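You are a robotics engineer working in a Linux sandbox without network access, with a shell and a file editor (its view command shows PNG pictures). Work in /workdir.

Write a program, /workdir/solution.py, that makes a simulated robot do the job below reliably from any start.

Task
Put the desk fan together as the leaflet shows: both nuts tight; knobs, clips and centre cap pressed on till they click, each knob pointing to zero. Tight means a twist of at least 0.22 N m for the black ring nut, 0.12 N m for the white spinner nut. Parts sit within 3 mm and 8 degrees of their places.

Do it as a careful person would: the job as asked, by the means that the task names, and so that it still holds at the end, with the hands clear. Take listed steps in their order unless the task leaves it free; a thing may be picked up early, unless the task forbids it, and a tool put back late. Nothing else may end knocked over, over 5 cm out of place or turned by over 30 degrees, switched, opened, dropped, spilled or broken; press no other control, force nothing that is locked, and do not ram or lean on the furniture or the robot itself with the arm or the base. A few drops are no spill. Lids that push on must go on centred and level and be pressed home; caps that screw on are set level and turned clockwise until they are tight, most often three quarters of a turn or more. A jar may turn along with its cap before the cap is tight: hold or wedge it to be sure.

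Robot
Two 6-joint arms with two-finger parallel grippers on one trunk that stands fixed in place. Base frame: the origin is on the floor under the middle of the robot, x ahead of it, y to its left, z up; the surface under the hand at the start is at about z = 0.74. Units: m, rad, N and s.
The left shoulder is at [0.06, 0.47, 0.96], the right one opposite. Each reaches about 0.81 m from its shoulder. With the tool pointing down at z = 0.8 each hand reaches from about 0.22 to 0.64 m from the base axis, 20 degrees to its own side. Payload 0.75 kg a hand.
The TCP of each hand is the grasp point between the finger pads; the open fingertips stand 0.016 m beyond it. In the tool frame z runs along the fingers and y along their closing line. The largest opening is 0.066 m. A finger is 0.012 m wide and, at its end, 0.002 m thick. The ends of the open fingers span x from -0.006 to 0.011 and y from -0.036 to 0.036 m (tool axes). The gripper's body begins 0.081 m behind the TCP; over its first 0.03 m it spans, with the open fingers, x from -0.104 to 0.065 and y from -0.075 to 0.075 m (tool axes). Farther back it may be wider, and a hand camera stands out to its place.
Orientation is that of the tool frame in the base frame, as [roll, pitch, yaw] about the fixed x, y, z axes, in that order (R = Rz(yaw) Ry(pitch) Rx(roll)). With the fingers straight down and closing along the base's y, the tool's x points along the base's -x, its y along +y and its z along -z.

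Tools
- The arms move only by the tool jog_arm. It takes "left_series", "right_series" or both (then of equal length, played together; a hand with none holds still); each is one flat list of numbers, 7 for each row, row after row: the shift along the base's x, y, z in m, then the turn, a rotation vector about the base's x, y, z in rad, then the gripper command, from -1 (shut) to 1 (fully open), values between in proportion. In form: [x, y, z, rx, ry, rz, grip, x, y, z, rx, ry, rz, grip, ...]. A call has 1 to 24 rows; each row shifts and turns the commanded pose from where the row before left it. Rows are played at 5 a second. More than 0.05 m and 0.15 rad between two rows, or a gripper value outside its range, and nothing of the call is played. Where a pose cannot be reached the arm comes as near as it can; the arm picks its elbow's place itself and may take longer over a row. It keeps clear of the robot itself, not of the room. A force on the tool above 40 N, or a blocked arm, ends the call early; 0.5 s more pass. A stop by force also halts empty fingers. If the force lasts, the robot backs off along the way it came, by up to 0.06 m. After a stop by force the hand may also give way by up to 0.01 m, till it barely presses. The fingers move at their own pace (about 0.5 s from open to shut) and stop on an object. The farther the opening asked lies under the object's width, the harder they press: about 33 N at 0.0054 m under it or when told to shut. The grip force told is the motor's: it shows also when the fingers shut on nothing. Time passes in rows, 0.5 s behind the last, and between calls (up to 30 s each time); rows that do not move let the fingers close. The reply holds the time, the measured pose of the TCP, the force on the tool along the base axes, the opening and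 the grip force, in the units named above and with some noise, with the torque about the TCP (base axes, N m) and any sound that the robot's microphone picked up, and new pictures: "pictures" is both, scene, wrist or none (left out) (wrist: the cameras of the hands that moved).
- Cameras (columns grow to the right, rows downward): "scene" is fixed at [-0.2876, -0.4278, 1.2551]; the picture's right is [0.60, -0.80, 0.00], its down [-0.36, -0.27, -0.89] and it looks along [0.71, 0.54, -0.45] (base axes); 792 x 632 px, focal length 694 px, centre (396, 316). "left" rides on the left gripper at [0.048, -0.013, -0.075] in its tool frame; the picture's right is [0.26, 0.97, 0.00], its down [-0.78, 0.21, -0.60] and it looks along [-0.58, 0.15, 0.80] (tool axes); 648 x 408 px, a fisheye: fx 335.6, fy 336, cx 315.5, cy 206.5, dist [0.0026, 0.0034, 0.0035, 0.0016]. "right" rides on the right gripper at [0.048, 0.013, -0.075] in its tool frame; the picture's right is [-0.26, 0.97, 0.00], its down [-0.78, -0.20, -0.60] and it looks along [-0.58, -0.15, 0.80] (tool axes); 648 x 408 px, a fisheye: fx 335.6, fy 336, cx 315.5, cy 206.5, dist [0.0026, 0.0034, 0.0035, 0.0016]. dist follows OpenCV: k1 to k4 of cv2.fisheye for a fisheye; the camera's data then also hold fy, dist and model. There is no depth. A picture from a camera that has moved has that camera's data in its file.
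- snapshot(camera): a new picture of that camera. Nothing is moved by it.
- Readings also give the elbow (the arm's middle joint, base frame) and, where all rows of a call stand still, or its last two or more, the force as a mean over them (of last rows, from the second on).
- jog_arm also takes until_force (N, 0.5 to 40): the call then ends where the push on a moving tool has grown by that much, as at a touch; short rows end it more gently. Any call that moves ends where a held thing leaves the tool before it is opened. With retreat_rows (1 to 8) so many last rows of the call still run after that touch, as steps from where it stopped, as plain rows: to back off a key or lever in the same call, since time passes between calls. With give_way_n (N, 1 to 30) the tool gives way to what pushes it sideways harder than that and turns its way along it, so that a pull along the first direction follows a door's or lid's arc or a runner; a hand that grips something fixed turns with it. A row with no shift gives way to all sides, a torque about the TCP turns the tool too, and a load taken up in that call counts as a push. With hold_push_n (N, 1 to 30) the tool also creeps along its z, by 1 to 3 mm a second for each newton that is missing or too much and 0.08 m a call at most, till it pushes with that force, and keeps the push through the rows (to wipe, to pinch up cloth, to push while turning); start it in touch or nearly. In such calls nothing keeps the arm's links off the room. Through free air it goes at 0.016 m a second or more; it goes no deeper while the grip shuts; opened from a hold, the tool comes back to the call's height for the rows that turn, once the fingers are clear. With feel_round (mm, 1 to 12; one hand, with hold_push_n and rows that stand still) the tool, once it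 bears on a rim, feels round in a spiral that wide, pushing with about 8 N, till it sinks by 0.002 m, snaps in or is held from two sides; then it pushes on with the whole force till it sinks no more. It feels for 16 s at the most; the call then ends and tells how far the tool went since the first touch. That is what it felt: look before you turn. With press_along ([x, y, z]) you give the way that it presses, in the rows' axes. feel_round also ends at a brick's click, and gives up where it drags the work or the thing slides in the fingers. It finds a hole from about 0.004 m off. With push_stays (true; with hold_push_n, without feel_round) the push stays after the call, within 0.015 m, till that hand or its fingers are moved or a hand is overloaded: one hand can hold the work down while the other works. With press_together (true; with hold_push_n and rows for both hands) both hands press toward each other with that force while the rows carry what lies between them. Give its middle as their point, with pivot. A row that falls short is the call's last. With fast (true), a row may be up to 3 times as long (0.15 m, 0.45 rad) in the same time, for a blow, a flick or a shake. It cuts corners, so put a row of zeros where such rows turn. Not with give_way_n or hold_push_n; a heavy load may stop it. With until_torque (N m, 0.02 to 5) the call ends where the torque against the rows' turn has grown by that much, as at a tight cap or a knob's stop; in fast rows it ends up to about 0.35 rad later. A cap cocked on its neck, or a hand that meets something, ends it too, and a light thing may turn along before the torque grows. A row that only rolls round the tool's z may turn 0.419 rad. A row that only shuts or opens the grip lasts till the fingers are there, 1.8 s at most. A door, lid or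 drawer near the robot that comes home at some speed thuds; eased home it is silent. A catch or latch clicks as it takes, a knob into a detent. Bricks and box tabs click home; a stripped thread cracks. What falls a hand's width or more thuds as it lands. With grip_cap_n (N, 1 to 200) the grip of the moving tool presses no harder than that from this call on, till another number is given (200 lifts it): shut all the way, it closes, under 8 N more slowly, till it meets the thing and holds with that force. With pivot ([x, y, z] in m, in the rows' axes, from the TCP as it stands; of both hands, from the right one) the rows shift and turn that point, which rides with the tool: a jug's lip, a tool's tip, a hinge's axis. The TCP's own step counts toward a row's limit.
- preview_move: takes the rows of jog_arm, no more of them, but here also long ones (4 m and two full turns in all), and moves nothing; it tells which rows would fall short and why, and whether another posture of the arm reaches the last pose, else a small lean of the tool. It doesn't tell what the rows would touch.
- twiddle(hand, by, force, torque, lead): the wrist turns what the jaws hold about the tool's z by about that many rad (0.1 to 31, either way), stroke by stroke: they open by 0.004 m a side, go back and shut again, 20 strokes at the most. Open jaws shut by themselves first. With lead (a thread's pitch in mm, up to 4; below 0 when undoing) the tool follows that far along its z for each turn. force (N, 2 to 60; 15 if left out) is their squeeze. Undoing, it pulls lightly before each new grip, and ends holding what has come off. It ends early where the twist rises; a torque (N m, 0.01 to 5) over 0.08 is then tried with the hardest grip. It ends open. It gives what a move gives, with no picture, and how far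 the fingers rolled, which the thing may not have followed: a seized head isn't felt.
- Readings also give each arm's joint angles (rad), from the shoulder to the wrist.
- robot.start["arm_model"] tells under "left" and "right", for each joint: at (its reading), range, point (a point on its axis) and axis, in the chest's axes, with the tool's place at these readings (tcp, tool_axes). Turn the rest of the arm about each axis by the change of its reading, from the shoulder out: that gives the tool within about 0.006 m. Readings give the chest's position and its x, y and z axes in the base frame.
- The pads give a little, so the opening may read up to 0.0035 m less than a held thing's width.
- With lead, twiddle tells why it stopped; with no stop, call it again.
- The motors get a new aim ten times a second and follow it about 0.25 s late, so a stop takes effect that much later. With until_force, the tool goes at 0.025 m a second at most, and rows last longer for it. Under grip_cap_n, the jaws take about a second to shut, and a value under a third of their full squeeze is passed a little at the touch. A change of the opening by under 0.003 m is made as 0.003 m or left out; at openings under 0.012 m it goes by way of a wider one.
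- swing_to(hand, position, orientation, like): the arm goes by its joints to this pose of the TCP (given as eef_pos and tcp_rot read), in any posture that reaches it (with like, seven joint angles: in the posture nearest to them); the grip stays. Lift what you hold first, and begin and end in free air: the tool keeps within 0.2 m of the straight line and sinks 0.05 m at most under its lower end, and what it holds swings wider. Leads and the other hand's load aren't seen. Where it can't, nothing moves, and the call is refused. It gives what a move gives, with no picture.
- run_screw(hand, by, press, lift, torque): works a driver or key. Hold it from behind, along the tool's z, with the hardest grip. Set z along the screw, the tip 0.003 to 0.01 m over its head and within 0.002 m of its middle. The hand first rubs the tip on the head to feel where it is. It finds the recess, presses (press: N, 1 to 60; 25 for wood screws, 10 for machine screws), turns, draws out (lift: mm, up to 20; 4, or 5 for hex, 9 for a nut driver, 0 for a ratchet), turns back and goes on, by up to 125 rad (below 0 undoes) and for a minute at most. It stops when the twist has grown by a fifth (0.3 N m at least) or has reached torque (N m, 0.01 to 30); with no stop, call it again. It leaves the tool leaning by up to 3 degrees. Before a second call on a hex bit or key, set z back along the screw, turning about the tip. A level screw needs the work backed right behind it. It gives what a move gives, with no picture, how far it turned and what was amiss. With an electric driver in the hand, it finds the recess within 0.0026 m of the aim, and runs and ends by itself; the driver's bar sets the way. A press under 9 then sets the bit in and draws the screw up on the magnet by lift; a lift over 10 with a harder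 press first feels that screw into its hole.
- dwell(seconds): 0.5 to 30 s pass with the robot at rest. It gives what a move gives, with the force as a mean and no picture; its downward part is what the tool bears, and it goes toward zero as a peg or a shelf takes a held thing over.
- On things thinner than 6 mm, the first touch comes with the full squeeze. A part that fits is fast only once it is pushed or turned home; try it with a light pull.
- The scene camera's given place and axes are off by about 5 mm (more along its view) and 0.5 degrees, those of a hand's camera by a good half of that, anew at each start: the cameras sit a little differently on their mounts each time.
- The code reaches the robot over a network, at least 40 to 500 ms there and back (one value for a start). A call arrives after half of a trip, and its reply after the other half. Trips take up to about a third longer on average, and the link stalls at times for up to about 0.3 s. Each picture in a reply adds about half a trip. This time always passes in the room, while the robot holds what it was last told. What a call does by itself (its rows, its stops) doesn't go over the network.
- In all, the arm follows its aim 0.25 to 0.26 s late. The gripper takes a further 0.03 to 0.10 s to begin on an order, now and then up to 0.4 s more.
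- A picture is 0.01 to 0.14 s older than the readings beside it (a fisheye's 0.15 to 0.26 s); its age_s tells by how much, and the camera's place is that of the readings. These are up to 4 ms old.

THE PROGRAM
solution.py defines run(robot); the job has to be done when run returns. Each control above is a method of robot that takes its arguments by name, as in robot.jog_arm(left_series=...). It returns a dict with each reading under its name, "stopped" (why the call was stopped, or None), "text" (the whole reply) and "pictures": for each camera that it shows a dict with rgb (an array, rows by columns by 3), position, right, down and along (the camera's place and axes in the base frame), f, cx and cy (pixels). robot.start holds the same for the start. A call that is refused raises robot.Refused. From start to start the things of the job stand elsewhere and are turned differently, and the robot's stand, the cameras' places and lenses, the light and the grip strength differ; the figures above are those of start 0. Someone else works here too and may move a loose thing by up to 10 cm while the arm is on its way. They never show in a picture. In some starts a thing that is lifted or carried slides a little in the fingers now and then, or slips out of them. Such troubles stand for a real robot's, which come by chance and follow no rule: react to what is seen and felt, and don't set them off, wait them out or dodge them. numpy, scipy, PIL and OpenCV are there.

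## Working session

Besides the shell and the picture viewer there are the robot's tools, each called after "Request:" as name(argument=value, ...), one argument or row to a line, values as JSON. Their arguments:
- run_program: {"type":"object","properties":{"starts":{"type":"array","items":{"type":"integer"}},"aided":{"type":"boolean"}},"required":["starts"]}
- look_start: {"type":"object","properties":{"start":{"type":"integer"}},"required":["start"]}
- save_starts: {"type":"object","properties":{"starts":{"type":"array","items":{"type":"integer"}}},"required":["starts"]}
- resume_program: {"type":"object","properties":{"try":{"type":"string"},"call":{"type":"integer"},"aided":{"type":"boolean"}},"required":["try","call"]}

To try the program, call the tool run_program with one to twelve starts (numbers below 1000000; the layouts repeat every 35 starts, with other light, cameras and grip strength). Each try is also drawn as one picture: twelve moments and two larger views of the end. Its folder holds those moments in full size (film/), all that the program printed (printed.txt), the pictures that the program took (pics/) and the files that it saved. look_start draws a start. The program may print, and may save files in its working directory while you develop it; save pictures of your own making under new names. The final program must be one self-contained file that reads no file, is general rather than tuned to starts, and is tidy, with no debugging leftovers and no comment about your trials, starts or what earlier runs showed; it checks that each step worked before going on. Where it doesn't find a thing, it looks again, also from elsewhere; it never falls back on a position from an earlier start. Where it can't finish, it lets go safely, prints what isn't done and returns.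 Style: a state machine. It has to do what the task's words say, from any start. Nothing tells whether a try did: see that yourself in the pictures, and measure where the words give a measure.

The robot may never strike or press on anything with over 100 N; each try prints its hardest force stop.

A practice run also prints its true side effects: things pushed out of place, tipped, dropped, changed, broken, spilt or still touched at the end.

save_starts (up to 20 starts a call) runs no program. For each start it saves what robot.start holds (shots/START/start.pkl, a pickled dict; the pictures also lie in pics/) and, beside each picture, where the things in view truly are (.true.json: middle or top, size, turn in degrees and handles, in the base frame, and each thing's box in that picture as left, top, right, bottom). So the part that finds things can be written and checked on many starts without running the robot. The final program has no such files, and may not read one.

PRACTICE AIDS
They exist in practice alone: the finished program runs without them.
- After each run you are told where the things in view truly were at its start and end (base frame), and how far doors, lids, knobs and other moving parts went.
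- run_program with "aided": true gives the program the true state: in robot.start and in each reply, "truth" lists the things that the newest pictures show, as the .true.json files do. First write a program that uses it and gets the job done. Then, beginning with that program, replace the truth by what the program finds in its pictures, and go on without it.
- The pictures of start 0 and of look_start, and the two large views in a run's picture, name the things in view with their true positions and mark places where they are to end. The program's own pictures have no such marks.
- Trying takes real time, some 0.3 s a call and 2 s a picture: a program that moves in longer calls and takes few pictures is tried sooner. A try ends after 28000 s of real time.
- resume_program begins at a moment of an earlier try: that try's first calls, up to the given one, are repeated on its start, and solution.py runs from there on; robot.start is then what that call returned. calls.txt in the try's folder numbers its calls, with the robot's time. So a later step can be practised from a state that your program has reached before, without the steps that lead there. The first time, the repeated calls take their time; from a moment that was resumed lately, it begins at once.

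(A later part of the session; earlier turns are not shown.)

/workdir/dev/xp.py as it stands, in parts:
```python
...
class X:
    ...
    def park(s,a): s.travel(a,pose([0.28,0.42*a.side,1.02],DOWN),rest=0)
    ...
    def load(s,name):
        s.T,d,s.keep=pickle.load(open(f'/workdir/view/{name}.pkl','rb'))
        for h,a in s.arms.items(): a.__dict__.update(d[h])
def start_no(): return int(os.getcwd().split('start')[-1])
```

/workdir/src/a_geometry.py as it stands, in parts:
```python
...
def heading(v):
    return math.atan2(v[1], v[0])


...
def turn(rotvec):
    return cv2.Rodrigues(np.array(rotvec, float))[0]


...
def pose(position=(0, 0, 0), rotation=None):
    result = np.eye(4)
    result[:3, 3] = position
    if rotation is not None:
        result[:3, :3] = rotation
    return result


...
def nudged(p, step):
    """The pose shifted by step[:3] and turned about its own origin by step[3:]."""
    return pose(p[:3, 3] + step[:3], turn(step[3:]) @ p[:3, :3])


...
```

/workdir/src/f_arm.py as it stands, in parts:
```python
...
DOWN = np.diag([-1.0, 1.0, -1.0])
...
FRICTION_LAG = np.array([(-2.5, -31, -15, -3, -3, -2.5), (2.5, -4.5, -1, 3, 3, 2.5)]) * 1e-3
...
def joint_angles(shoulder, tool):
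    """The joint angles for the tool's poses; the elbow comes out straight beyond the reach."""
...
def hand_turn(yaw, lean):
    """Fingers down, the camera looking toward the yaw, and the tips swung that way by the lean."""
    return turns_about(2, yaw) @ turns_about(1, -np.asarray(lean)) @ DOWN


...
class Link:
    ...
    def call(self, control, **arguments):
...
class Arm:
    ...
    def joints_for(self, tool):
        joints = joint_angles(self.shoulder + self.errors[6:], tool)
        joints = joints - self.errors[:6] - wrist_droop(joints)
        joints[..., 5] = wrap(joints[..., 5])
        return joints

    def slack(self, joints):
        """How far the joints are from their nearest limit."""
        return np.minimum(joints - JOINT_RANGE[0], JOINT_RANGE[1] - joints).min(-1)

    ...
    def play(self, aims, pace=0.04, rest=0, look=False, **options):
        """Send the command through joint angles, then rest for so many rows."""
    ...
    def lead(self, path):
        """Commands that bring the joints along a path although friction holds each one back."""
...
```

```bash
cd /workdir; cat src/d_fingers.py src/e_parts.py src/f_arm.py
```

```text
from c_view import *  # BUILD-DROP

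# ----------------------------------------------------------------------------------------------
# The fingers as the hand's camera sees them.  Millimetres in the tool frame; y counts outward
# from the pad.
# ----------------------------------------------------------------------------------------------

TIP_X = 2.5
TIP_Z = 16.0
FINGER_HULLS = (
    [(4.8, -0.1, 16), (-4.8, -0.1, 16), (4.8, 2.2, 16), (-4.8, 2.2, 16),
     (17, 4.5, -40), (16.3, 26.2, -40), (-25, 5.5, -40), (-25, 26, -40)],
    [(x, y, z) for y in (5.5, 26) for x, z in ((17, -38), (21, -40.5), (23.5, -46), (23.5, -52), (21.5, -57), (17, -61),
                                               (17, -80), (-29, -80), (-29, -52), (-25, -40))],
)


def finger_points(points, side, gap):
    return (np.array(points, float) + [TIP_X, gap / MM / 2, 0]) * [1, side, 1]


def open_fingers(gap):
    """The outlines of both fingers near their tips."""
    wires = []
    for side in (1, -1):
        near, far, outer, outer_root, far_root = finger_points(
            [(4.82, -0.09, TIP_Z), (-4.82, -0.09, TIP_Z), (4.82, 2.16, TIP_Z), (14.18, 21.86, -30), (-17.8, 3.53, -20)],
            side, gap)
        wires += [Wire(outer, outer_root, (0, side, 0.3), DARK, 30), Wire(far, far_root, (-1, 0, 0), DARK, 30),
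                  Wire(far, near, (0, 0, 1), DARK, 10)]
    return Body(wires)


def mask_fingers(view, mount, gap):
    """Mark the pixels that the fingers cover."""
    covered = np.zeros(view.free.shape, np.uint8)
    shares = np.linspace(0, 1, 7)[:, None, None, None]
    for side in (1, -1):
        for hull in FINGER_HULLS:
            corners = apply(inverse(mount), finger_points(hull, side, gap) * MM)
            pixels = view.project(corners[:, None] * shares + corners * (1 - shares)).reshape(-1, 2)
            cv2.fillConvexPoly(covered, cv2.convexHull(np.round(pixels).astype(np.int32)), 1)
    view.free = cv2.dilate(covered, np.ones((5, 5), np.uint8)) == 0


def fit_mount(view, given, gap):
    """The camera's true place on the hand, from the open fingers in its picture."""
    expected = inverse(given)
    covariance = spread_of((3 * MM, 3 * MM, 6 * MM), 0.3 * DEG)
    lever = np.eye(6)
    lever[:3, 3:] = np.cross(np.eye(3), expected[:3, 3]).T
    covariance = lever @ covariance @ lever.T
    starts = [nudged(expected, np.array([0, down, depth, 0, 0, 0]) * MM) for down in (-2, 2) for depth in (-6, 0, 6)]
    fits = [fit_edges(view, open_fingers(gap), start, expected, covariance, spreads=(10, 8, 6, 4, 3, 2, 1, 0.7, 0.7))
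            for start in starts]
    best = max(fits, key=lambda fit: fit.support)
    return inverse(best.where), best.support
from d_fingers import *  # BUILD-DROP

# ----------------------------------------------------------------------------------------------
# The parts of the fan.  Each has its origin in the middle of its underside and z along its axis;
# the stand's origin is under the motor's axis, with the knobs toward -y.
# ----------------------------------------------------------------------------------------------

TAB_RADIUS = 84.3
TAB_ANGLES = (45, 135, 225, 315)
KNOB_X, KNOB_Y = 32.0, -66.0


def stand_body():
    solids = [Solid((62.1, 72.1, 22.5), (0, 20.8), shows="tc", at=placed(0, -22), pitch=4),
              Solid((62, 72, 22.4), (1, 18), ANY, "b", placed(0, -22), pitch=8),
              Solid(26.9, (45.9, 87.8)),
              Solid((12.6, 12.6, 0.3), (87.8, 93.1), ANY, "tc"),
              Solid(9.9, (93.1, 106.4), ANY, "tc"),
              Solid(2.8, (106.4, 144), ANY, "ts")]
    for side in (-1, 1):
        solids += [Solid(2.85, (22, 30.5), ANY, "s", placed(side * KNOB_X, KNOB_Y), pitch=1.5),
                   Solid((3.2, 9.9, 0.5), (22, 71.3), ANY, "tcs", placed(side * 31.3, 0), pitch=4),
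                   Solid(7.55, (34.6, 39.1), TEAL, "tbs", placed(0, 0, 62.5, rot_y(side * 90 * DEG)))]
        for vent in (rot_z(angle * DEG) for angle in range(0, 360, 20)):
            solids.append(Wire(vent @ (27, side * 1.2, 54), vent @ (27, side * 1.2, 72), vent @ (0, side, 0), DARK, 4))
    return Body(solids)


def white_guard_body():
    solids = [Solid(76.6, (26, 36.3), shows="tcbsh", hole=71.9, pitch=4),
              Solid(27.2, (0, 5.2), shows="tch", hole=(13.2, 13.2, 0.2))]
    for tab in map(round_about, TAB_ANGLES):
        solids += [Solid((9.4, 7, 2), (32, 36.5), shows="t", at=tab @ placed(82.3)),
                   Solid(2.4, (36.5, 48.9), ANY, "ts", tab @ placed(TAB_RADIUS))]
    return Body(solids)


def teal_guard_body():
    solids = [Solid(76.5, (0, 6), TEAL, "bs", hole=72.5, pitch=4),
              Solid(21.7, (30, 33.2), TEAL, "t"),
              Solid(9.8, (33.2, 43.5), ANY, "tc")]
    for tab in map(round_about, TAB_ANGLES):
        solids += [Solid((9.4, 6.9, 2), (0, 4.7), TEAL, "tb", tab @ placed(82.3)),
                   Solid(3.8, (0, 4.7), ANY, "hc", tab @ placed(TAB_RADIUS), hole=2.8, solid=False)]
    return Body(solids)


def propeller_body():
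    blade = np.array([(16.1, -13.6, 3.5), (25.9, -25.4, 2.8), (35.8, -33.4, 2.8), (44.2, -33.5, 3.8),
                      (52.9, -28.6, 5.2), (62.0, -11.5, 8.3), (62.8, 6.1, 10.9), (56.7, 22.2, 13.5),
                      (49.1, 30.4, 14.9), (41.0, 32.5, 16.0), (30.9, 28.3, 16.6), (17.2, 13.9, 15.8)])
    solids = [Solid(15.1, (0, 20), ANY, "tch", hole=3.0, pitch=1.5)]
    for angle in (0, 120, 240):
        corners = blade @ rot_z(angle * DEG).T
        solids += [Wire(a, b, np.cross(b - a, UP), WARM, 4) for a, b in zip(corners, corners[1:])]
    return Body(solids)


def knob_body(look):
    return Body([Solid(13.1, (0, 13.7), look, "tbs", pitch=1.5),
                 Solid((1.2, 5.1, 0.1), (15.9, 16), LIGHT, "t", placed(0, 5.9), pitch=0.8, solid=False)])


def lid_body(radius, height, *marks):
    return Body([Solid(radius, (0, height), LIGHT, "t", pitch=1.5),
                 Solid(radius, (0, height - 1), ANY, "bs", pitch=1.5), *marks])


BODIES = {
    "stand": stand_body(),
    "speed knob": knob_body(DARK),
    "timer knob": knob_body(WARM),
    "white guard": white_guard_body(),
    "ring nut": Body([Solid(20.1, (0, 9.8), DARK, "tbsh", hole=11.1, pitch=1.5)]),
    "spacer": Body([Solid(8.05, (0, 8.3), WARM, "tcbsh", hole=3.0, pitch=1)]),
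    "propeller": propeller_body(),
    "spinner nut": lid_body(12.1, 13.5),
    "teal guard": teal_guard_body(),
    "clip": Body([Solid(6.35, (0, 11.4), DARK, "tbs", pitch=1)]),
    "cap": lid_body(19.1, 12.7, Solid(13.95, (13.9, 14), DARK, "t", pitch=2, solid=False),
                    Solid(12.15, (13.9, 14), LIGHT, "t", pitch=2, solid=False)),
}
from e_parts import *  # BUILD-DROP

# ----------------------------------------------------------------------------------------------
# One arm: its linkage, what its readings miss, and moves that allow for the joints' friction.
# Joints: waist, shoulder, elbow, forearm roll, wrist pitch, wrist twist.
# ----------------------------------------------------------------------------------------------

UPPER_ARM, ELBOW_STEP, FOREARM, HAND_LENGTH = 0.3, 0.05955, 0.3, 0.2
ELBOW_REACH, ELBOW_LEAD = math.hypot(UPPER_ARM, ELBOW_STEP), math.atan2(ELBOW_STEP, UPPER_ARM)
JOINT_RANGE = np.array([(-2.6, -1.2, ELBOW_LEAD + 0.24, -2.0, 0.3, -2.95), (2.6, 1.15, 2.75, 2.0, 2.1, 2.95)])
DOWN = np.diag([-1.0, 1.0, -1.0])
FULL_GAP = 0.066
WRIST_DROOP = 0.007
# How far a joint's command stands from the joint after a move toward lesser and greater angles.
FRICTION_LAG = np.array([(-2.5, -31, -15, -3, -3, -2.5), (2.5, -4.5, -1, 3, 3, 2.5)]) * 1e-3


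class Setback(Exception):
    """A step did not go as planned."""


def turns_about(axis, angles):
    first, second = (axis + 1) % 3, (axis + 2) % 3
    result = np.zeros(np.shape(angles) + (3, 3))
    result[..., axis, axis] = 1
    result[..., first, first] = result[..., second, second] = np.cos(angles)
    result[..., second, first], result[..., first, second] = np.sin(angles), -np.sin(angles)
    return result


def linkage(shoulder, joints):
    """The tool's poses and the elbow's places for joint angles."""
    q = np.moveaxis(np.asarray(joints, float), -1, 0)
    upper = turns_about(2, q[0]) @ turns_about(1, q[1])
    lower = upper @ turns_about(1, q[2])
    elbow = shoulder + upper @ np.array([ELBOW_STEP, 0, UPPER_ARM])
    tool = np.zeros(q[0].shape + (4, 4))
    tool[..., :3, :3] = lower @ turns_about(2, q[3]) @ turns_about(1, q[4]) @ turns_about(2, q[5])
    tool[..., :3, 3] = elbow + lower[..., 2] * FOREARM + tool[..., :3, 2] * HAND_LENGTH
    tool[..., 3, 3] = 1
    return tool, elbow


def joint_angles(shoulder, tool):
    """The joint angles for the tool's poses; the elbow comes out straight beyond the reach."""
    x, y, z = np.moveaxis(tool[..., :3, 3] - tool[..., :3, 2] * HAND_LENGTH - shoulder, -1, 0)
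    square = x ** 2 + y ** 2 + z ** 2
    bend = np.arccos(np.clip((square - ELBOW_REACH ** 2 - FOREARM ** 2) / (2 * ELBOW_REACH * FOREARM), -1, 1))
    waist = np.arctan2(y, x)
    slope = np.arctan2(np.hypot(x, y), z) - np.arctan2(FOREARM * np.sin(bend), ELBOW_REACH + FOREARM * np.cos(bend))
    wrist = np.swapaxes(turns_about(2, waist) @ turns_about(1, slope + bend), -1, -2) @ tool[..., :3, :3]
    return np.stack([waist, slope - ELBOW_LEAD, bend + ELBOW_LEAD, np.arctan2(wrist[..., 1, 2], wrist[..., 0, 2]),
                     np.arccos(np.clip(wrist[..., 2, 2], -1, 1)), np.arctan2(wrist[..., 2, 1], -wrist[..., 2, 0])], -1)


def wrist_droop(joints):
    """How far the hand's weight turns the wrist beyond its readings."""
    slope, roll, pitch = joints[..., 1] + joints[..., 2], joints[..., 3], joints[..., 4]
    droop = np.zeros(np.shape(joints))
    droop[..., 3] = -np.sin(slope) * np.sin(pitch) * np.sin(roll)
    droop[..., 4] = np.sin(slope) * np.cos(pitch) * np.cos(roll) + np.cos(slope) * np.sin(pitch)
    return droop * WRIST_DROOP


def hand_turn(yaw, lean):
    """Fingers down, the camera looking toward the yaw, and the tips swung that way by the lean."""
    return turns_about(2, yaw) @ turns_about(1, -np.asarray(lean)) @ DOWN


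def straight(first, last, count):
    step = difference(last, first)
    return np.array([nudged(first, step * (k + 1) / count) for k in range(count)])


class Link:
    """The robot, with its latest readings."""

    def __init__(self, robot):
        self.robot, self.latest = robot, robot.start

    def call(self, control, **arguments):
        try:
            reply = getattr(self.robot, control)(**arguments)
        except self.robot.Refused as refusal:
            raise Setback(f"{control} was refused: {refusal}")
        if "left_eef_pos" in reply:
            self.latest = reply
        return reply


class Arm:
    def __init__(self, link, name):
        self.link, self.name = link, name
        self.side = 1 if name == "left" else -1
        start = link.robot.start
        self.shoulder = np.array(start["arm_model"][name]["point"][1]) + np.round(start["chest position"], 3)
        self.errors = np.r_[np.zeros(8), 4 * MM]
        self.mount = inverse(self.read_pose()) @ View(start["pictures"][name]).pose
        self.lag = FRICTION_LAG.copy()
        self.aim = self.joints + self.lag[1]
        self.opening = FULL_GAP

    def reading(self, name):
        return np.array(self.link.latest[f"{self.name}_{name}"], float)

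    def read_pose(self):
        return pose(self.reading("eef_pos"), Rotation.from_euler("xyz", self.reading("tcp_rot")).as_matrix())

    @property
    def joints(self):
        return joint_angles(self.shoulder, self.read_pose())

    @property
    def gap(self):
        return float(self.reading("finger_gap"))

    @property
    def tool(self):
        return self.tool_at(self.joints)

    def tool_at(self, joints, errors=None):
        """Where the tool truly is at these readings."""
        errors = self.errors if errors is None else errors
        return linkage(self.shoulder + errors[6:], joints + errors[:6] + wrist_droop(joints))[0]

    def joints_for(self, tool):
        joints = joint_angles(self.shoulder + self.errors[6:], tool)
        joints = joints - self.errors[:6] - wrist_droop(joints)
        joints[..., 5] = wrap(joints[..., 5])
        return joints

    def slack(self, joints):
        """How far the joints are from their nearest limit."""
        return np.minimum(joints - JOINT_RANGE[0], JOINT_RANGE[1] - joints).min(-1)

    def rows_to(self, aims, pace):
        """Rows that take the command through these joint angles, at most `pace` metres each."""
        rows, here = [], self.aim
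        grip = float(np.clip(2 * self.opening / FULL_GAP - 1, -1, 1))
        for aim in aims:
            for count in range(1, 200):
                tools = linkage(self.shoulder, np.linspace(here, aim, count + 1))[0]
                steps = np.array([difference(b, a) for a, b in zip(tools, tools[1:])])
                if norm(steps[:, :3], axis=1).max() <= pace and norm(steps[:, 3:], axis=1).max() <= 0.145:
                    break
            rows += [[*map(float, step), grip] for step in steps]
            here = aim
        return rows

    def play(self, aims, pace=0.04, rest=0, look=False, **options):
        """Send the command through joint angles, then rest for so many rows."""
        rows = self.rows_to(list(aims) + [aims[-1]] * rest, pace)
        batches = np.array_split(rows, math.ceil(len(rows) / 24))
        for number, batch in enumerate(batches, 1):
            pictures = {"pictures": "wrist"} if look and number == len(batches) else {}
            reply = self.link.call("jog_arm", **{f"{self.name}_series": batch.ravel().tolist()}, **pictures, **options)
            if reply["stopped"]:
                self.aim = self.joints
                return reply
        self.aim = np.array(aims[-1])
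        return reply

    def lead(self, path):
        """Commands that bring the joints along a path although friction holds each one back."""
        aims, here, ahead = [], self.joints, self.aim - self.joints
        for joints in path:
            moving = np.abs(joints - here) > 1.2e-3
            ahead = np.where(moving, np.where(joints > here, self.lag[1], self.lag[0]), ahead)
            if not aims:
                aims.append(here + ahead)
            here = np.where(moving, joints, here)
            aims.append(here + ahead)
        return aims

    def follow(self, path, **options):
        """Go along a path of joint angles, and learn from where the joints come to rest."""
        before = np.array([self.joints, *path][-2])
        reply = self.play(self.lead(path), **options)
        if not reply["stopped"] and options.get("rest"):
            for joint in np.flatnonzero(np.abs(path[-1] - before) > 4e-3):
                way = int(path[-1][joint] > before[joint])
                surprise = self.aim[joint] - self.joints[joint] - self.lag[way, joint]
                self.lag[way, joint] += 0.25 * surprise
        return reply

    def line(self, first, last):
        """Joint angles along a straight move of the tool."""
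        step = difference(last, first)
        count = math.ceil(max(norm(step[:3]) / 0.03, norm(step[3:]) / 0.13, 1))
        return list(self.joints_for(straight(first, last, count)))

    def move(self, target, **options):
        return self.follow(self.line(self.tool, target), **options)

    def grip(self, opening, rest=2, **options):
        self.opening = opening
        return self.play([self.aim], rest=rest, **options)

    def view(self, reply):
        view = View(reply["pictures"][self.name])
        view.joints, view.tool = self.joints, self.tool
        view.pose = view.tool @ self.mount
        mask_fingers(view, self.mount, self.gap)
        return view

    def look(self):
        return self.view(self.link.call("snapshot", camera=self.name))
```

```bash
cd /workdir; cat dev/xp.py solution.py dev/base.py dev/show.py dev/trace.py dev/lay.py
```

```text
"""experiment harness (aided)"""
import sys; sys.path.insert(0,'/workdir/dev'); sys.path.insert(0,'/workdir/src')
from base import Rec, extra, truth, load
from f_arm import *
from scipy.optimize import least_squares
import pickle, os
np.set_printoptions(precision=2,suppress=True,linewidth=200)
NAMES={'stand':('desk fan stand',(0,-22,72)),'white guard':('small white guard',(0,0,24.5)),'teal guard':('small teal guard',(0,0,22)),'propeller':('small orange propeller',(5.5,1.5,10)),
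 'spacer':('hub spacer',(0,0,4.2)),'speed knob':('black speed knob',(0,0,8)),'timer knob':('red timer knob',(0,0,8)),'ring nut':('black ring nut',(0,0,5)),'spinner nut':('white spinner nut',(0,0,7.3)),'clip':('rim clip',(0,0,6.3)),'cap':('centre cap',(0,0,7))}
U=np.array([1e3]*3+[57.3]*3)
class X:
    def __init__(s,robot):
        s.robot=Rec(robot); s.link=Link(s.robot); s.arms={h:Arm(s.link,h) for h in('left','right')}; s.T={}; s.note(robot.start)
        call=s.link.call
        def c(control,**kw):
            r=call(control,**kw); s.note(r); return r
        s.link.call=c
    def note(s,r):
        for k,(n,c) in NAMES.items():
            t=truth(r,n)
            if t: s.T[k]=t
    def tp(s,k,i=0):
        t=s.T[k][i]; R=rot_z(t['yaw']*DEG); return pose(np.array(t['centre'])-R@np.array(NAMES[k][1])*MM,R)
    def say(s,a,t='',*keys):
        r=s.link.latest; T=a.tool
        print(f"[{s.robot.n}] {t} t={r['time_s']} p={T[:3,3]*1e3} F={r[a.name+'_contact_force']} M={r[a.name+'_torque']} gap={a.gap*1e3:.1f} gf={r[a.name+'_gripper_force']} {extra(r)}")
        for k in keys: print('     ',k,[(t['centre'],t['yaw'],t['tilt']) for t in s.T[k]])
    def tt(s,a,*keys):
        s.link.call('snapshot',camera=a.name); print('     ',*[(k,[(t['centre'],t['yaw'],t['tilt']) for t in s.T[k]]) for k in keys])
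    def travel(s,a,target,z=0.985,**kw):
        def raised(T):
            T=T.copy(); T[2,3]=max(T[2,3],z)
            for i in range(60):
                if a.joints_for(T)[2]>JOINT_RANGE[0,2]+0.05: break
                T[:2,3]-=unit(T[:2,3]-a.shoulder[:2])*0.003
            return T
        here=a.tool; A_,B=raised(here),raised(target)
        assert a.slack(a.joints_for(target))>-0.05,a.joints_for(target)
        r=a.follow(a.line(here,A_)+[a.joints_for(B)]+a.line(B,target),**{'rest':2,**kw})
        if r['stopped']: s.say(a,'STOP in travel')
        return r
    def park(s,a): s.travel(a,pose([0.28,0.42*a.side,1.02],DOWN),rest=0)
    def settle(s,a,target,tol=0.0008,n=4,quiet=True):
        for i in range(n):
            e=difference(target,a.tool)
            if norm(e[:2])<tol and abs(e[2])<2*tol and norm(e[3:])<0.012: break
            a.move(target,rest=1)
        if not quiet: print('   settle',i,difference(target,a.tool)*U)
    def fit(s,v,k,W,sd=(.003,.003,.001,.003,.003,.05),reach=0,blockers=(),spreads=(4,3,2,1.5,1,.8,.8)):
        w=inverse(v.pose)@W; b=BODIES[k] if isinstance(k,str) else k; w2=slide(v,b,w,reach,blockers)[1] if reach else w
        f=fit_edges(v,b,w2,w,spread_of(sd[:3],sd[3:],v.pose[:3,:3].T),blockers,spreads); f.world=v.pose@f.where; return f
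    def view_pose(s,a,target,dist,yaw,lean,look=(-0.35,0.14,0.92)):
        R=hand_turn(yaw,lean); l=unit(np.array(look)*[1,a.side,1]); return pose(np.array(target)-R@(l*dist+a.mount[:3,3]),R)
    def calibrate(s):
        S=s.tp('stand'); S[2,3]=0.748
        for a in s.arms.values(): s.park(a)
        for a in s.arms.values():
            r=s.travel(a,pose([0.42,0.2*a.side,0.97],DOWN),look=True)
            a.mount,sup=fit_mount(View(r['pictures'][a.name]),a.mount,a.gap); O=[]
            az=heading(S[:3,3]-a.shoulder)
            for dist,dy,lean in((.27,0,.2),(.27,-.9,.1),(.27,.9,.1),(.33,0,.55),(.27,-.5,.45),(.27,.5,.45),(.26,1.5,0),(.26,-1.5,0),(.33,0,.1)):
                T=s.view_pose(a,S[:3,3]+[0,0,.06],dist,az+dy,lean)
                if a.slack(a.joints_for(T))<0 or T[2,3]<0.93: continue
                v=a.view(s.travel(a,T,z=0.95,look=True)); w=slide(v,BODIES['stand'],inverse(v.pose)@S,45)[1]
                f=fit_edges(v,BODIES['stand'],w,w,spread_of(0.012,0.06),spreads=(6,4,4,3,2,1.5,1,.8))
                if f.support>0.55: O.append((v.joints,f))
            def res(x): return np.concatenate([x[:6]/.04,(x[6:]-[0,0,.004])/.002]+[np.linalg.cholesky(np.linalg.inv(f.covariance+spread_of(0.0003,0.002))).T@difference(inverse(a.tool_at(q,x)@a.mount)@S,f.where) for q,f in O])
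            o=least_squares(res,np.zeros(9),x_scale=.01); a.errors=o.x; print(a.name,'mount',round(sup,2),len(O),'errors',o.x[:6]/DEG,o.x[6:]*1e3,round(o.cost))
            s.park(a)
    def save(s,name): pickle.dump((s.T,{h:{k:v for k,v in a.__dict__.items() if k!='link'} for h,a in s.arms.items()},getattr(s,'keep',None)),open(f'/workdir/view/{name}.pkl','wb')); print('saved',name,'at call',s.robot.n)
    def load(s,name):
        s.T,d,s.keep=pickle.load(open(f'/workdir/view/{name}.pkl','rb'))
        for h,a in s.arms.items(): a.__dict__.update(d[h])
def start_no(): return int(os.getcwd().split('start')[-1])
import sys; sys.path.insert(0,'/workdir/dev')
from xp import *
def run(robot):
    x=X(robot); x.calibrate(); x.save(f'cal{start_no()}')
    S=x.tp('stand'); S[2,3]=0.748
    a=min(x.arms.values(),key=lambda a:norm(S[:2,3]-a.shoulder[:2])); az=heading(S[:3,3]-a.shoulder)
    goal=np.array([0.365,0.02,0.748])
    for lean in np.arange(0,50,5)*DEG:
        G=pose(S[:3,3]+[0,0,0.078],hand_turn(az,lean))@pose([0,0,-0.008])
        H=pose([0,0,0.09])@G
        if a.slack(a.joints_for(H))>0.05: break
    print('lean',lean/DEG)
    x.travel(a,H); x.settle(a,H,quiet=False)
    for dz in(0.06,0.03,0):
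        a.move(pose([0,0,dz])@G,rest=1,pace=0.015); print(difference(pose([0,0,dz])@G,a.tool)*U)
    x.say(a,'at grip'); a.grip(0,rest=3); x.say(a,'shut'); x.tt(a,'stand')
    T=a.tool
    a.move(pose([0,0,0.004])@T,rest=2); x.say(a,'lifted'); x.tt(a,'stand')
    d=goal-S[:3,3]; n=int(norm(d)/0.02)
    for k in range(1,n+1):
        r=a.move(pose(d*k/n+[0,0,0.004])@T,rest=1,pace=0.005); x.say(a,'drag'); print('     err',difference(pose(d*k/n+[0,0,0.004])@T,a.tool)*U); x.tt(a,'stand')
        if r['stopped']: break
    a.grip(FULL_GAP,rest=3); x.say(a,'open'); x.tt(a,'stand')
    a.move(pose([0,0,0.1])@a.tool); x.park(a)
import numpy as np, pickle, time, os, cv2
from scipy.spatial.transform import Rotation as Rot
def Rx(a): return Rot.from_euler('x',a).as_matrix()
def Ry(a): return Rot.from_euler('y',a).as_matrix()
def Rz(a): return Rot.from_euler('z',a).as_matrix()
DOWN=np.diag([-1.,1,-1])
SIDE={'left':1,'right':-1}
def shoulder(h): return np.array([0.06,0.47*SIDE[h],0.96])
def rot(r,h): return Rot.from_euler('xyz',r[h+'_tcp_rot']).as_matrix()
def pos(r,h): return np.array(r[h+'_eef_pos'])
def eul(R): return [float(a) for a in Rot.from_matrix(R).as_euler('xyz')]
def reach(h,p,R): return np.linalg.norm(p-R[:,2]*0.2-shoulder(h))
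def campos(h): return np.array([0.048,-0.013*SIDE[h],-0.075])
class Rec:
    """records every call"""
    def __init__(s,robot):
        s.robot=robot; s.start=robot.start; s.Refused=robot.Refused; s.n=0; s.t0=time.time()
        s.f=open('rec.pkl','wb'); s.tag=''
        pickle.dump(('start',{},robot.start,''),s.f)
    def __getattr__(s,name):
        def call(**kw):
            t=time.time()
            r=getattr(s.robot,name)(**kw)
            s.n+=1; r['_real']=time.time()-t
            pickle.dump((name,kw,r,s.tag),s.f); s.f.flush()
            return r
        return call
def load(run):
    out=[]
    with open(os.path.join(run,'rec.pkl'),'rb') as f:
        while True:
            try: out.append(pickle.load(f))
            except EOFError: return out
def view_pose(h,target,dist,az,tilt,look=(-0.45,0.0,0.89)):
    R=Rz(az)@Ry(-tilt)@DOWN
    l=np.array(look,float); l[1]=0.14*SIDE[h]; l/=np.linalg.norm(l)
    return np.array(target)-R@(l*dist+campos(h)),R
def rotvec(R): return Rot.from_matrix(R).as_rotvec()
def expm(v): return Rot.from_rotvec(v).as_matrix()
def extra(r):
    skip=('time_s','left_','right_','chest','stops so','left joints','right joints')
    return ' | '.join(l for l in r['text'].split('\n') if not l.startswith(skip))
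class A:
    last=None
    def __init__(s,robot,h):
        s.robot=robot; s.h=h; s.g=1.0
        A.last=robot.start
    @property
    def p(s): return pos(A.last,s.h)
    @property
    def R(s): return rot(A.last,s.h)
    @property
    def F(s): return np.array(A.last[s.h+'_contact_force'])
    @property
    def gap(s): return A.last[s.h+'_finger_gap']
    def say(s,t=''):
        r=A.last;h=s.h
        print(f"[{s.robot.n}] {t} t={r['time_s']} p={r[h+'_eef_pos']} rot={np.round(rotvec(s.R@DOWN),3)} F={r[h+'_contact_force']} M={r[h+'_torque']} gap={r[h+'_finger_gap']} gf={r[h+'_gripper_force']} {extra(r)}")
    def jog(s,d=(0,0,0),w=(0,0,0),n=None,g=None,still=0,step=0.03,**kw):
        d=np.array(d,float); w=np.array(w,float)
        if g is not None: s.g=g
        if n is None: n=int(max(1,np.ceil(np.linalg.norm(d)/step),np.ceil(np.linalg.norm(w)/0.14)))
        while n>0:
            k=min(n,24-still); 
            rows=[*map(float,d/n),*map(float,w/n),s.g]*k+([0,0,0,0,0,0,s.g]*still if k==n else [])
            d=d-d/n*k; w=w-w/n*k; n-=k
            A.last=s.robot.jog_arm(**{s.h+'_series':rows},**kw)
            if A.last['stopped']: break
        return A.last
    def to(s,p,R=None,tol=0.001,it=3,**kw):
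        R=s.R if R is None else R
        for i in range(it):
            d=np.array(p)-s.p; w=rotvec(R@s.R.T)
            if np.linalg.norm(d)<tol and np.linalg.norm(w)<0.015: break
            s.jog(d,w,**kw)
            if A.last['stopped']: break
        return A.last
    def swing(s,p,R,**kw):
        A.last=s.robot.swing_to(hand=s.h,position=[float(x) for x in p],orientation=eul(R),**kw); return A.last
    def snap(s,cam=None):
        r=s.robot.snapshot(camera=cam or s.h); return r
    def call(s,name,**kw):
        A.last=getattr(s.robot,name)(**kw); return A.last
def gv(gap): return float(np.clip(gap/0.066*2-1,-1,1))
def truth(r,name): return [t for t in r.get('truth',[]) if t['name']==name]
import sys; sys.path.insert(0,'/workdir/dev')
from base import *
def pics(run):
    out=[]
    for i,(n,kw,r,tag) in enumerate(load(run)):
        for c,p in (r.get('pictures') or {}).items(): out.append((i,c,p,tag))
    return out
def grid(ims,cols,fn,scale=1.0):
    h=max(i.shape[0] for i in ims); w=max(i.shape[1] for i in ims)
    ims=[np.pad(i,((0,h-i.shape[0]),(0,w-i.shape[1]),(0,0))) for i in ims]
    while len(ims)%cols: ims.append(ims[0]*0)
    g=np.vstack([np.hstack(ims[k:k+cols]) for k in range(0,len(ims),cols)])
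    if scale!=1: g=cv2.resize(g,None,fx=scale,fy=scale,interpolation=cv2.INTER_CUBIC if scale>1 else cv2.INTER_AREA)
    cv2.imwrite(fn,g)
def lab(p,t,flip=False):
    im=p['rgb'][:,:,::-1]
    if flip: im=im[::-1,::-1]
    im=im.copy(); cv2.putText(im,t,(4,14),0,0.5,(0,255,255),1); return im
if __name__=='__main__':
    run=sys.argv[1]; sel=[int(a) for a in sys.argv[4:]]
    P=pics(run)
    grid([lab(p,f'{i} {t}',c!='scene') for i,c,p,t in P if i in sel],int(sys.argv[2]),'view/a.jpg',float(sys.argv[3]))
from xp import *
def trace(run,h,lo,hi):
    R=load(run); sh=np.array([0.06,0.47*(1 if h=='left' else -1),0.96]); r=R[0][2]
    rp=lambda r:pose(r[h+'_eef_pos'],Rotation.from_euler('xyz',r[h+'_tcp_rot']).as_matrix())
    C=linkage(sh,joint_angles(sh,rp(r))+FRICTION_LAG[1])[0]; q0=joint_angles(sh,rp(r)); c0=q0
    for i,(n,kw,r,t) in enumerate(R):
        if h+'_series' not in kw: continue
        rows=np.reshape(kw[h+'_series'],(-1,7))
        for row in rows: C=nudged(C,row[:6])
        q=joint_angles(sh,rp(r)); c=joint_angles(sh,C)
        if lo<=i<=hi: print(i,len(rows),'dc',((c-c0)*1e3).round(0),'dq',((q-q0)*1e3).round(0),'e',((c-q)*1e3).round(0),q[1:3].round(2))
        q0,c0=q,c
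if __name__=='__main__': trace(sys.argv[1],sys.argv[2],int(sys.argv[3]),int(sys.argv[4]))
import json,glob,pickle,numpy as np
def things(s):
    d={}
    for c in ['scene','left','right']:
        for t in json.load(open(f'shots/{s}/pics/000_{c}.true.json'))['things']:
            d[(t['name'],tuple(t['centre']))]=t
    return list(d.values())
if __name__=='__main__':
  names={}
  for s in range(35):
    for t in things(s): names.setdefault(t['name'],[]).append((s,t))
  for n,l in names.items():
    print('==',n,len(l))
    if n=='rim clip':
        for s in range(35):
            print(s,[ (t['centre'],t['tilt']) for q,t in l if q==s])
    else:
        for s,t in l: print(s,t['centre'],t['size'],t['yaw'],t['tilt'],t['foot_top_z'])
```

```bash
cd /workdir; ls start0/pics runs/009_start24 runs/009_start24/film; cd dev; python trace.py ../runs/009_start24 left 0 60; cat ../runs/009_start24/printed.txt | head -40
```

```text
runs/009_start24:
calls.txt
film
film.png
pics
printed.txt
rec.pkl
solution.py

runs/009_start24/film:
00_0s.png
01_6s.png
02_20s.png
03_26s.png
04_40s.png
05_47s.png
06_61s.png
07_67s.png
08_77s.png
09_84s.png
10_96s.png
11_100s.png

start0/pics:
000_left.json
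000_left.png
000_right.json
000_right.png
000_scene.json
000_scene.png
1 11 dc [ 664. -634.  672.    3.  -88.  660.] dq [ 669. -631.  667.  -12.  -75.  668.] e [ -6.  -3.   5.  15. -13.  -8.] [-0.46  2.14]
3 13 dc [-425.  796. -715.   -1.  -54. -425.] dq [-433.  782. -700.    8.  -72. -435.] e [  2.  11. -11.   6.   5.   2.] [0.32 1.44]
4 11 dc [-164.  130. -189.   11. -150.  593.] dq [-160.  146. -204.   -2. -129.  598.] e [ -1.  -5.   4.  19. -16.  -2.] [0.47 1.23]
5 12 dc [ 150.  210. -393. -101.  333. 1047.] dq [ 151.  228. -420.  -99.  352. 1042.] e [ -2. -23.  32.  17. -35.   2.] [0.7  0.81]
6 13 dc [ -202.  -727.  1190.   190.  -979. -1169.] dq [ -199.  -731.  1217.   171. -1007. -1130.] e [ -5. -19.   5.  36.  -8. -36.] [-0.03  2.03]
7 9 dc [ 290.  337. -362. -477.  279. 1054.] dq [ 286.  319. -358. -457.  293. 1024.] e [ -2.  -2.   0.  16. -23.  -7.] [0.28 1.67]
8 13 dc [ -453.   104.  -162.   761.    79. -1829.] dq [ -458.   100.  -157.   769.    52. -1830.] e [ 3.  2. -4.  9.  4. -5.] [0.38 1.51]
9 11 dc [ 204.  110. -540. -378.  628.  881.] dq [ 210.  108. -527. -384.  626.  878.] e [ -3.   4. -17.  14.   6.  -2.] [0.49 0.98]
10 14 dc [ 613. -968. 1178.  -41. -122. -179.] dq [ 592. -952. 1146.  -39. -107. -194.] e [ 18. -12.  15.  12.  -9.  13.] [-0.46  2.13]
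17 20 dc [ -532.  1336. -1483.     3.     2.   231.] dq [ -514.  1347. -1501.     0.    16.   247.] e [  1. -22.  34.  14. -23.  -3.] [0.89 0.63]
18 3 dc [  5. -31.   9.   0.  -5.  -3.] dq [ 8. -0.  8. -8. -5.  0.] e [ -3. -53.  35.  22. -23.  -6.] [0.89 0.64]
19 3 dc [-5. -6.  7.  4. -4. -0.] dq [ -0. -15.  23.   6. -11.  -1.] e [ -7. -44.  19.  20. -15.  -6.] [0.87 0.66]
20 3 dc [-1. -2.  1.  3. -1.  0.] dq [-1. -2.  7.  7. -8.  0.] e [ -7. -43.  13.  16.  -9.  -6.] [0.87 0.67]
21 3 dc [ -1.  -1. -30.   1.  16.  -0.] dq [  1.  -5. -15.  -2.  11.   0.] e [ -8. -39.  -2.  19.  -4.  -6.] [0.86 0.65]
22 7 dc [  -0.   35.  127.    2. -115.    0.] dq [  -2.   -4.  127.    5. -117.   -1.] e [-6.  0. -2. 16. -2. -5.] [0.86 0.78]
23 4 dc [  0.  19.  63.  -0. -82.   0.] dq [  0.  16.  70.  -0. -88.  -1.] e [-6.  3. -9. 16.  4. -4.] [0.88 0.85]
24 4 dc [ -0.  31.  41.  -0. -71.  -0.] dq [ -0.  27.  44.   1. -70.   5.] e [ -6.   7. -12.  16.   3.  -9.] [0.9  0.89]
25 4 dc [0. 0. 0. 0. 0. 0.] dq [-0.  0.  1. -2. -1.  2.] e [ -6.   7. -13.  18.   4. -11.] [0.9 0.9]
27 4 dc [  0. -51.  -6.  -0.   6.   0.] dq [-0.  0. -1. -0. 13. -1.] e [ -6. -44. -19.  18.  -2. -10.] [0.9  0.89]
29 8 dc [-34. -57. 124.   4. -57. -30.] dq [-10. -51.  98.  10. -49. -43.] e [-30. -50.   7.  11. -11.   2.] [0.85 0.99]
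31 12 dc [-44. -49.  91.   7. -44. -39.] dq [-52. -56. 109.  10. -55. -33.] e [-22. -43. -11.   8.  -0.  -3.] [0.8 1.1]
33 9 dc [-41. -40.  73.   8. -34. -43.] dq [-43. -36.  71.   8. -34. -38.] e [-20. -47.  -9.   7.   1.  -8.] [0.76 1.17]
35 9 dc [-42. -36.  63.   9. -28. -46.] dq [-46. -36.  68.   8. -29. -44.] e [-15. -46. -13.   8.   1. -10.] [0.72 1.24]
37 7 dc [-41. -30.  53.   9. -24. -48.] dq [-46. -26.  48.   8. -20. -45.] e [-11. -51.  -8.   9.  -3. -13.] [0.7  1.29]
39 7 dc [-42. -27.  47.   9. -21. -50.] dq [-42. -23.  43.   6. -15. -48.] e [-10. -55.  -4.  13.  -8. -15.] [0.68 1.33]
41 4 dc [0. 0. 0. 0. 0. 0.] dq [ -7. -32.   1.  -7.  -9.  -0.] e [ -3. -23.  -5.  20.   1. -14.] [0.64 1.33]
43 5 dc [  -0. -125. -181.  -23.  270.   26.] dq [  -1. -123. -172.  -12.  268.   10.] e [ -3. -25. -14.   9.   2.   2.] [0.52 1.16]
44 16 dc [ 778. -983.  998.  -35.  195.    5.] dq [ 777. -996.  967.  -36.  207.    8.] e [ -2. -12.  17.  11.  -9.  -1.] [-0.48  2.13]
left mount 0.96 6 errors [-0.96  0.77 -1.01  1.96 -0.51  0.95] [-1.77  1.27  2.47] 9
right mount 0.96 4 errors [-0.48  0.7  -0.18  0.17  0.94 -2.92] [0.49 2.08 5.55] 8
saved cal24 at call 16
lean 10.0
   settle 3 [-1.55 -0.09 -4.58  0.51  0.07 -0.03]
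[ 0.11 -1.38  1.69  0.05 -0.03 -0.02]
[ 0.19 -1.44  1.43  0.14  0.04 -0.08]
[ 0.41 -1.62 -0.52  0.07  0.1   0.21]
[24] at grip t=70.3 p=[497.57  59.57 834.39] F=[0.9, 0.3, 3.3] M=[0.2, 0.14, -0.02] gap=66.1 gf=0.0 
[25] shut t=72.2 p=[497.17  59.28 833.98] F=[-5.7, 4.8, 5.0] M=[-0.01, -0.08, -0.04] gap=53.6 gf=30.8 
      ('stand', [([0.477, 0.057, 0.82], -90.0, 0)])
[27] lifted t=74.1 p=[495.43  60.72 833.85] F=[12.2, -10.8, -10.1] M=[0.34, 0.28, 0.0] gap=53.6 gf=30.8 
      ('stand', [([0.476, 0.059, 0.82], -90.0, 0)])
[29] drag t=76.9 p=[485.4   65.04 834.21] F=[16.7, -10.9, -7.8] M=[-0.07, 0.25, 0.12] gap=53.6 gf=31.7 
     err [-10.56 -11.92   3.77  -0.49  -0.3   -1.74]
      ('stand', [([0.466, 0.063, 0.82], -88.0, 0)])
[31] drag t=80.6 p=[456.13  54.   833.88] F=[11.2, -9.3, -8.9] M=[0.33, -0.25, 0.08] gap=53.6 gf=30.9 
     err [-3.63 -7.05  4.1  -0.55 -0.02 -0.43]
      ('stand', [([0.436, 0.051, 0.82], -89.0, 0)])
[33] drag t=83.6 p=[432.52  45.23 833.49] F=[11.1, -10.2, -11.3] M=[0.19, -0.07, -0.02] gap=53.6 gf=31.2 
     err [-2.36 -4.45  4.49 -0.55  0.06  0.08]
      ('stand', [([0.41, 0.041, 0.82], -90.0, 0)])
[35] drag t=86.6 p=[407.01  37.38 833.5 ] F=[11.2, -12.7, -10.4] M=[0.21, 0.05, 0.01] gap=53.6 gf=31.1 
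     err [ 0.83 -2.76  4.48 -0.62 -0.02  0.47]
      ('stand', [([0.388, 0.035, 0.82], -90.0, 0)])
[37] drag t=89.2 p=[383.14  28.85 833.69] F=[9.6, -11.4, -12.0] M=[0.37, -0.19, 0.03] gap=53.6 gf=30.7 
     err [ 2.36 -0.41  4.29 -0.65 -0.06  0.79]
      ('stand', [([0.364, 0.026, 0.82], -90.0, 0)])
[39] drag t=91.8 p=[360.69  22.66 833.45] F=[10.5, -13.8, -12.8] M=[0.23, -0.07, 0.03] gap=53.6 gf=31.0 
     err [ 2.47 -0.38  4.53 -0.7  -0.31  0.66]
      ('stand', [([0.341, 0.02, 0.82], -90.0, 0)])
[41] open t=93.8 p=[359.33  15.44 850.8 ] F=[5.9, -9.3, -1.7] M=[0.19, 0.07, 0.01] gap=65.7 gf=0.1 
      ('stand', [([0.338, 0.018, 0.82], -90.0, 0)])
```

View /workdir/start0/pics/000_scene.png

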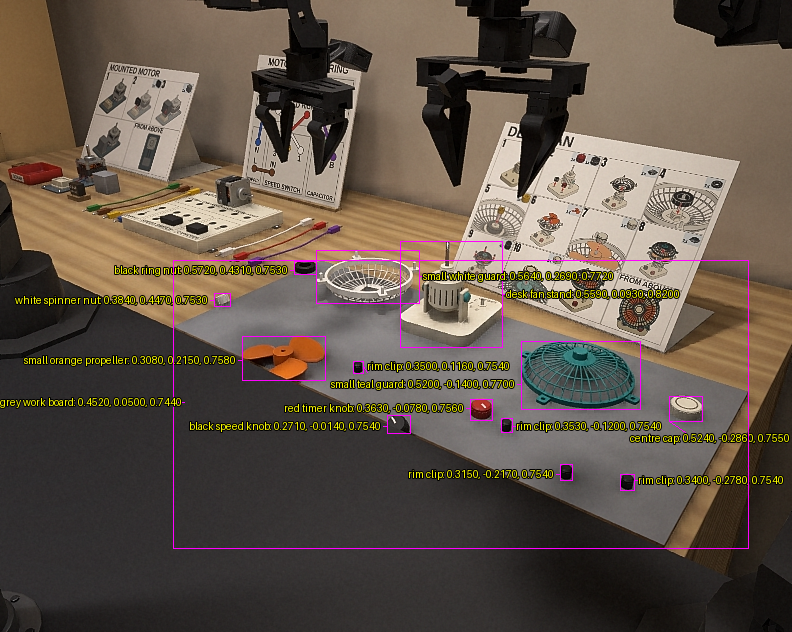

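```bash
cd /workdir/dev; cat > off.py <<'E'
from xp import *
def series(run,h):
    R=load(run); sh=np.array([0.06,0.47*(1 if h=='left' else -1),0.96]); r=R[0][2]
    rp=lambda r:pose(r[h+'_eef_pos'],Rotation.from_euler('xyz',r[h+'_tcp_rot']).as_matrix())
    C=pose(rp(r)[:3,3],DOWN); out=[]; way=np.zeros(6)
    for i,(n,kw,r,t) in enumerate(R):
        if h+'_series' not in kw: continue
        rows=np.reshape(kw[h+'_series'],(-1,7))
        for row in rows:
            c0=joint_angles(sh,C); C=nudged(C,row[:6]); d=joint_angles(sh,C)-c0; way=np.where(abs(d)>4e-3,np.sign(d),way)
        if r['stopped']: break
        out.append((i,C,joint_angles(sh,rp(r)),way.copy(),np.abs(rows[-1,:6]).sum()==0,rp(R[0][2])))
    return sh,out
for run,h,hi in(('009_start24','left',24),('009_start24','right',24),('009_start18','left',24),('009_start18','right',24)):
    sh,O=series('../runs/'+run,h); O=[o for o in O if o[0]<=hi and o[4]]
    def res(x): return np.array([joint_angles(sh,pose(C[:3,3]+x[:3],C[:3,:3]@turn(x[3:])))-q-np.where(w>0,FRICTION_LAG[1],FRICTION_LAG[0]) for i,C,q,w,_,_ in O])
    o=least_squares(lambda x:res(x).ravel(),np.zeros(6),loss='soft_l1',f_scale=.004,x_scale=.01); print(run,h,o.x*1e3)
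    for e,(i,C,q,w,_,_) in zip(res(o.x),O): print('  ',i,(e*1e3).round(0),w.astype(int),q[[1,2,4]].round(2))
E
python off.py
```

```text
009_start24 left [-0.17 -1.34  7.4   4.84 -3.48  6.1 ]
   1 [-8. 17. -3.  3. -2. -6.] [ 1 -1  1  0 -1  1] [-0.46  2.14  1.44]
   3 [ 2.  4. -9.  0.  2.  6.] [-1  1  1  0 -1 -1] [0.32 1.44 1.37]
   4 [ 3. -5.  9.  4. -9.  5.] [-1  1 -1  0 -1  1] [0.47 1.23 1.24]
   5 [-4.  0. -3.  3.  3. -0.] [ 1  1 -1 -1  1  1] [0.7  0.81 1.59]
   6 [-1.  6. -2.  0. -2. -2.] [-1 -1  1  1 -1 -1] [-0.03  2.03  0.59]
   7 [ -3.   3. -14.   1.   4.   2.] [ 1  1  1 -1 -1  1] [0.28 1.67 0.88]
   8 [ 4. -3. -3. -0. -3.  4.] [-1  1  1  1 -1 -1] [0.38 1.51 0.93]
   9 [ -4.   9. -19.   0.  10.  -1.] [ 1  1 -1 -1  1  1] [0.49 0.98 1.56]
   10 [15.  8.  8.  0.  1. 18.] [ 1 -1  1 -1 -1 -1] [-0.46  2.13  1.45]
   17 [  4. -20.  23.  -0. -15.  -0.] [-1  1  1 -1 -1  1] [0.89 0.63 1.47]
   18 [  1. -24.  23.   2. -14.  -4.] [-1 -1  1  1 -1  1] [0.89 0.64 1.46]
   19 [ -3. -14.   6.  -0.  -6.  -3.] [-1 -1  1  1 -1  1] [0.87 0.66 1.45]
   20 [ -3. -13.   1.  -4.   0.  -3.] [-1 -1  1  1 -1  1] [0.87 0.67 1.44]
   21 [-5. -8. -3. -1.  0. -4.] [-1 -1 -1  1  1  1] [0.86 0.65 1.45]
   22 [-3. -0. -8.  1.  4. -0.] [-1  1  1 -1 -1  1] [0.86 0.78 1.34]
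   23 [ -3.   1. -11.   1.   8.   2.] [-1  1  1 -1 -1  1] [0.88 0.85 1.25]
   24 [ -3.   4. -12.  -0.   6.  -1.] [-1  1  1 -1 -1  1] [0.9  0.89 1.18]
009_start24 right [-1.06  1.06  7.56 -4.75 -1.66 -6.44]
   2 [ 5. 13. -2.  5.  4.  0.] [-1 -1  1  0 -1 -1] [-0.45  2.13  1.44]
   11 [-0.  4. -7.  4.  3. -1.] [ 1  1  1  0 -1  1] [0.32 1.43 1.37]
   12 [-1. -6.  1.  1.  0. -1.] [ 1  1 -1  0  1 -1] [0.91 0.45 1.58]
   13 [ 2. -6.  6. -1. -3.  0.] [ 1 -1  1 -1 -1  1] [0.22 1.7  0.67]
   14 [ -3.  -3. -10.   4.  -1.  -2.] [ 1  1  1 -1 -1  1] [0.66 1.04 1.11]
   15 [ 6. -7. -4.  1.  3. -1.] [-1  1  1  1 -1 -1] [0.55 1.23 1.03]
   16 [ 2. 19.  4.  4. -3.  4.] [-1 -1  1 -1  1  1] [-0.47  2.14  1.42]
009_start18 left [-1.19 -1.39 10.03  5.68 -1.3   9.03]
   1 [-4.  8.  7.  2.  1. -2.] [ 1 -1  1  0 -1  1] [-0.46  2.12  1.45]
   3 [ 0.  2. -1. -0.  2.  6.] [-1  1  1  0 -1 -1] [0.32 1.43 1.37]
   4 [-2. -1.  1. -2. -3. -5.] [-1 -1  1  1 -1  1] [0.28 1.61 0.7 ]
   5 [-6. -3. -5. -1.  1.  1.] [ 1  1  1 -1 -1  1] [0.64 1.08 1.09]
   6 [ 1. -6.  6. -1. -3.  3.] [-1  1  1  1 -1 -1] [0.76 0.87 1.17]
   7 [-1. 20. -2. -1.  3. -2.] [ 1 -1  1 -1  1  1] [-0.48  2.14  1.44]
009_start18 right [-0.09  0.02  6.54 -0.9  -6.18 -2.97]
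   2 [ 0. 19. -5.  4. -0. -4.] [-1 -1  1  0 -1 -1] [-0.46  2.14  1.43]
   8 [-0. -4.  1. -0. -4.  3.] [ 1  1  1  0 -1  1] [0.33 1.43 1.37]
   9 [ 0. -4. -2.  1. -1.  4.] [ 1  1 -1  0 -1 -1] [0.64 0.94 1.35]
   10 [ -3.   4.  -1.   3.  -6. -10.] [ 1 -1  1 -1 -1  1] [0.09 1.87 0.62]
   11 [ -1.  -4. -14.  -2.   2.  -3.] [ 1  1  1 -1 -1  1] [0.52 1.29 1.01]
   12 [ 2.  1. -9.  2.  4.  2.] [-1  1  1  1 -1 -1] [0.41 1.45 0.94]
   13 [-0. -1.  2. -0.  2. -1.] [ 1  1 -1 -1  1  1] [0.78 0.47 1.78]
   14 [ 1. 16.  2.  3. -2. -3.] [-1 -1  1 -1 -1  1] [-0.44  2.12  1.47]
   15 [  0.  -1. -17.   4.   9.   2.] [ 1  1  1 -1 -1 -1] [0.86 0.74 1.13]
   16 [ 0. -5. -1.  1. -4. -2.] [ 1  1 -1 -1  1  1] [0.87 0.73 1.14]
   17 [ 2. -7.  3. -2. -9.  0.] [ 1  1 -1 -1  1  1] [0.87 0.72 1.15]
   18 [  2. -15.  12.   1. -15.  -3.] [ 1 -1 -1 -1  1  1] [0.87 0.71 1.16]
   19 [  2. -11.  -2.   0.  -3.  -3.] [ 1 -1  1 -1 -1  1] [0.87 0.72 1.15]
   20 [ 3. -4. -2. -3. -2.  2.] [ 1  1  1 -1 -1  1] [0.88 0.8  1.06]
   21 [ 8. -1. -9. -8.  4.  4.] [-1  1  1  1 -1 -1] [0.9  0.86 0.97]
   22 [ 8.  0. -9. -8.  3.  4.] [-1  1  1  1 -1 -1] [0.94 0.89 0.91]
   23 [  6.  -4. -11.  -9.   4.   4.] [-1  1  1  1 -1 -1] [0.94 0.89 0.91]
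```

```bash
cd /workdir; cat > solution.py <<'E'
import sys; sys.path.insert(0,'/workdir/dev')
from xp import *
def run(robot):
    x=X(robot); rng=np.random.default_rng(start_no()); a=x.arms['right']; log=[]
    x.park(x.arms['left'])
    for i in range(26):
        while True:
            p=np.array([rng.uniform(.27,.55),rng.uniform(-.5,-.02),rng.uniform(.93,.99)])
            T=pose(p,hand_turn(heading(p-a.shoulder)+rng.uniform(-1,1),rng.uniform(0,.35)))
            if a.slack(a.joints_for(T))>0.12: break
        a.play(a.lead([a.joints_for(T)]),rest=2); q=a.joints
        if i<6:
            x.link.call('dwell',seconds=2); print('creep',(a.joints-q)*1e3)
        for k in range(3):
            dq=rng.choice([-1,1],6)*rng.uniform(.004,.03,6)
            a.play(a.lead([a.joints+dq]),rest=1)
E
echo
```

```text
(no output)
```

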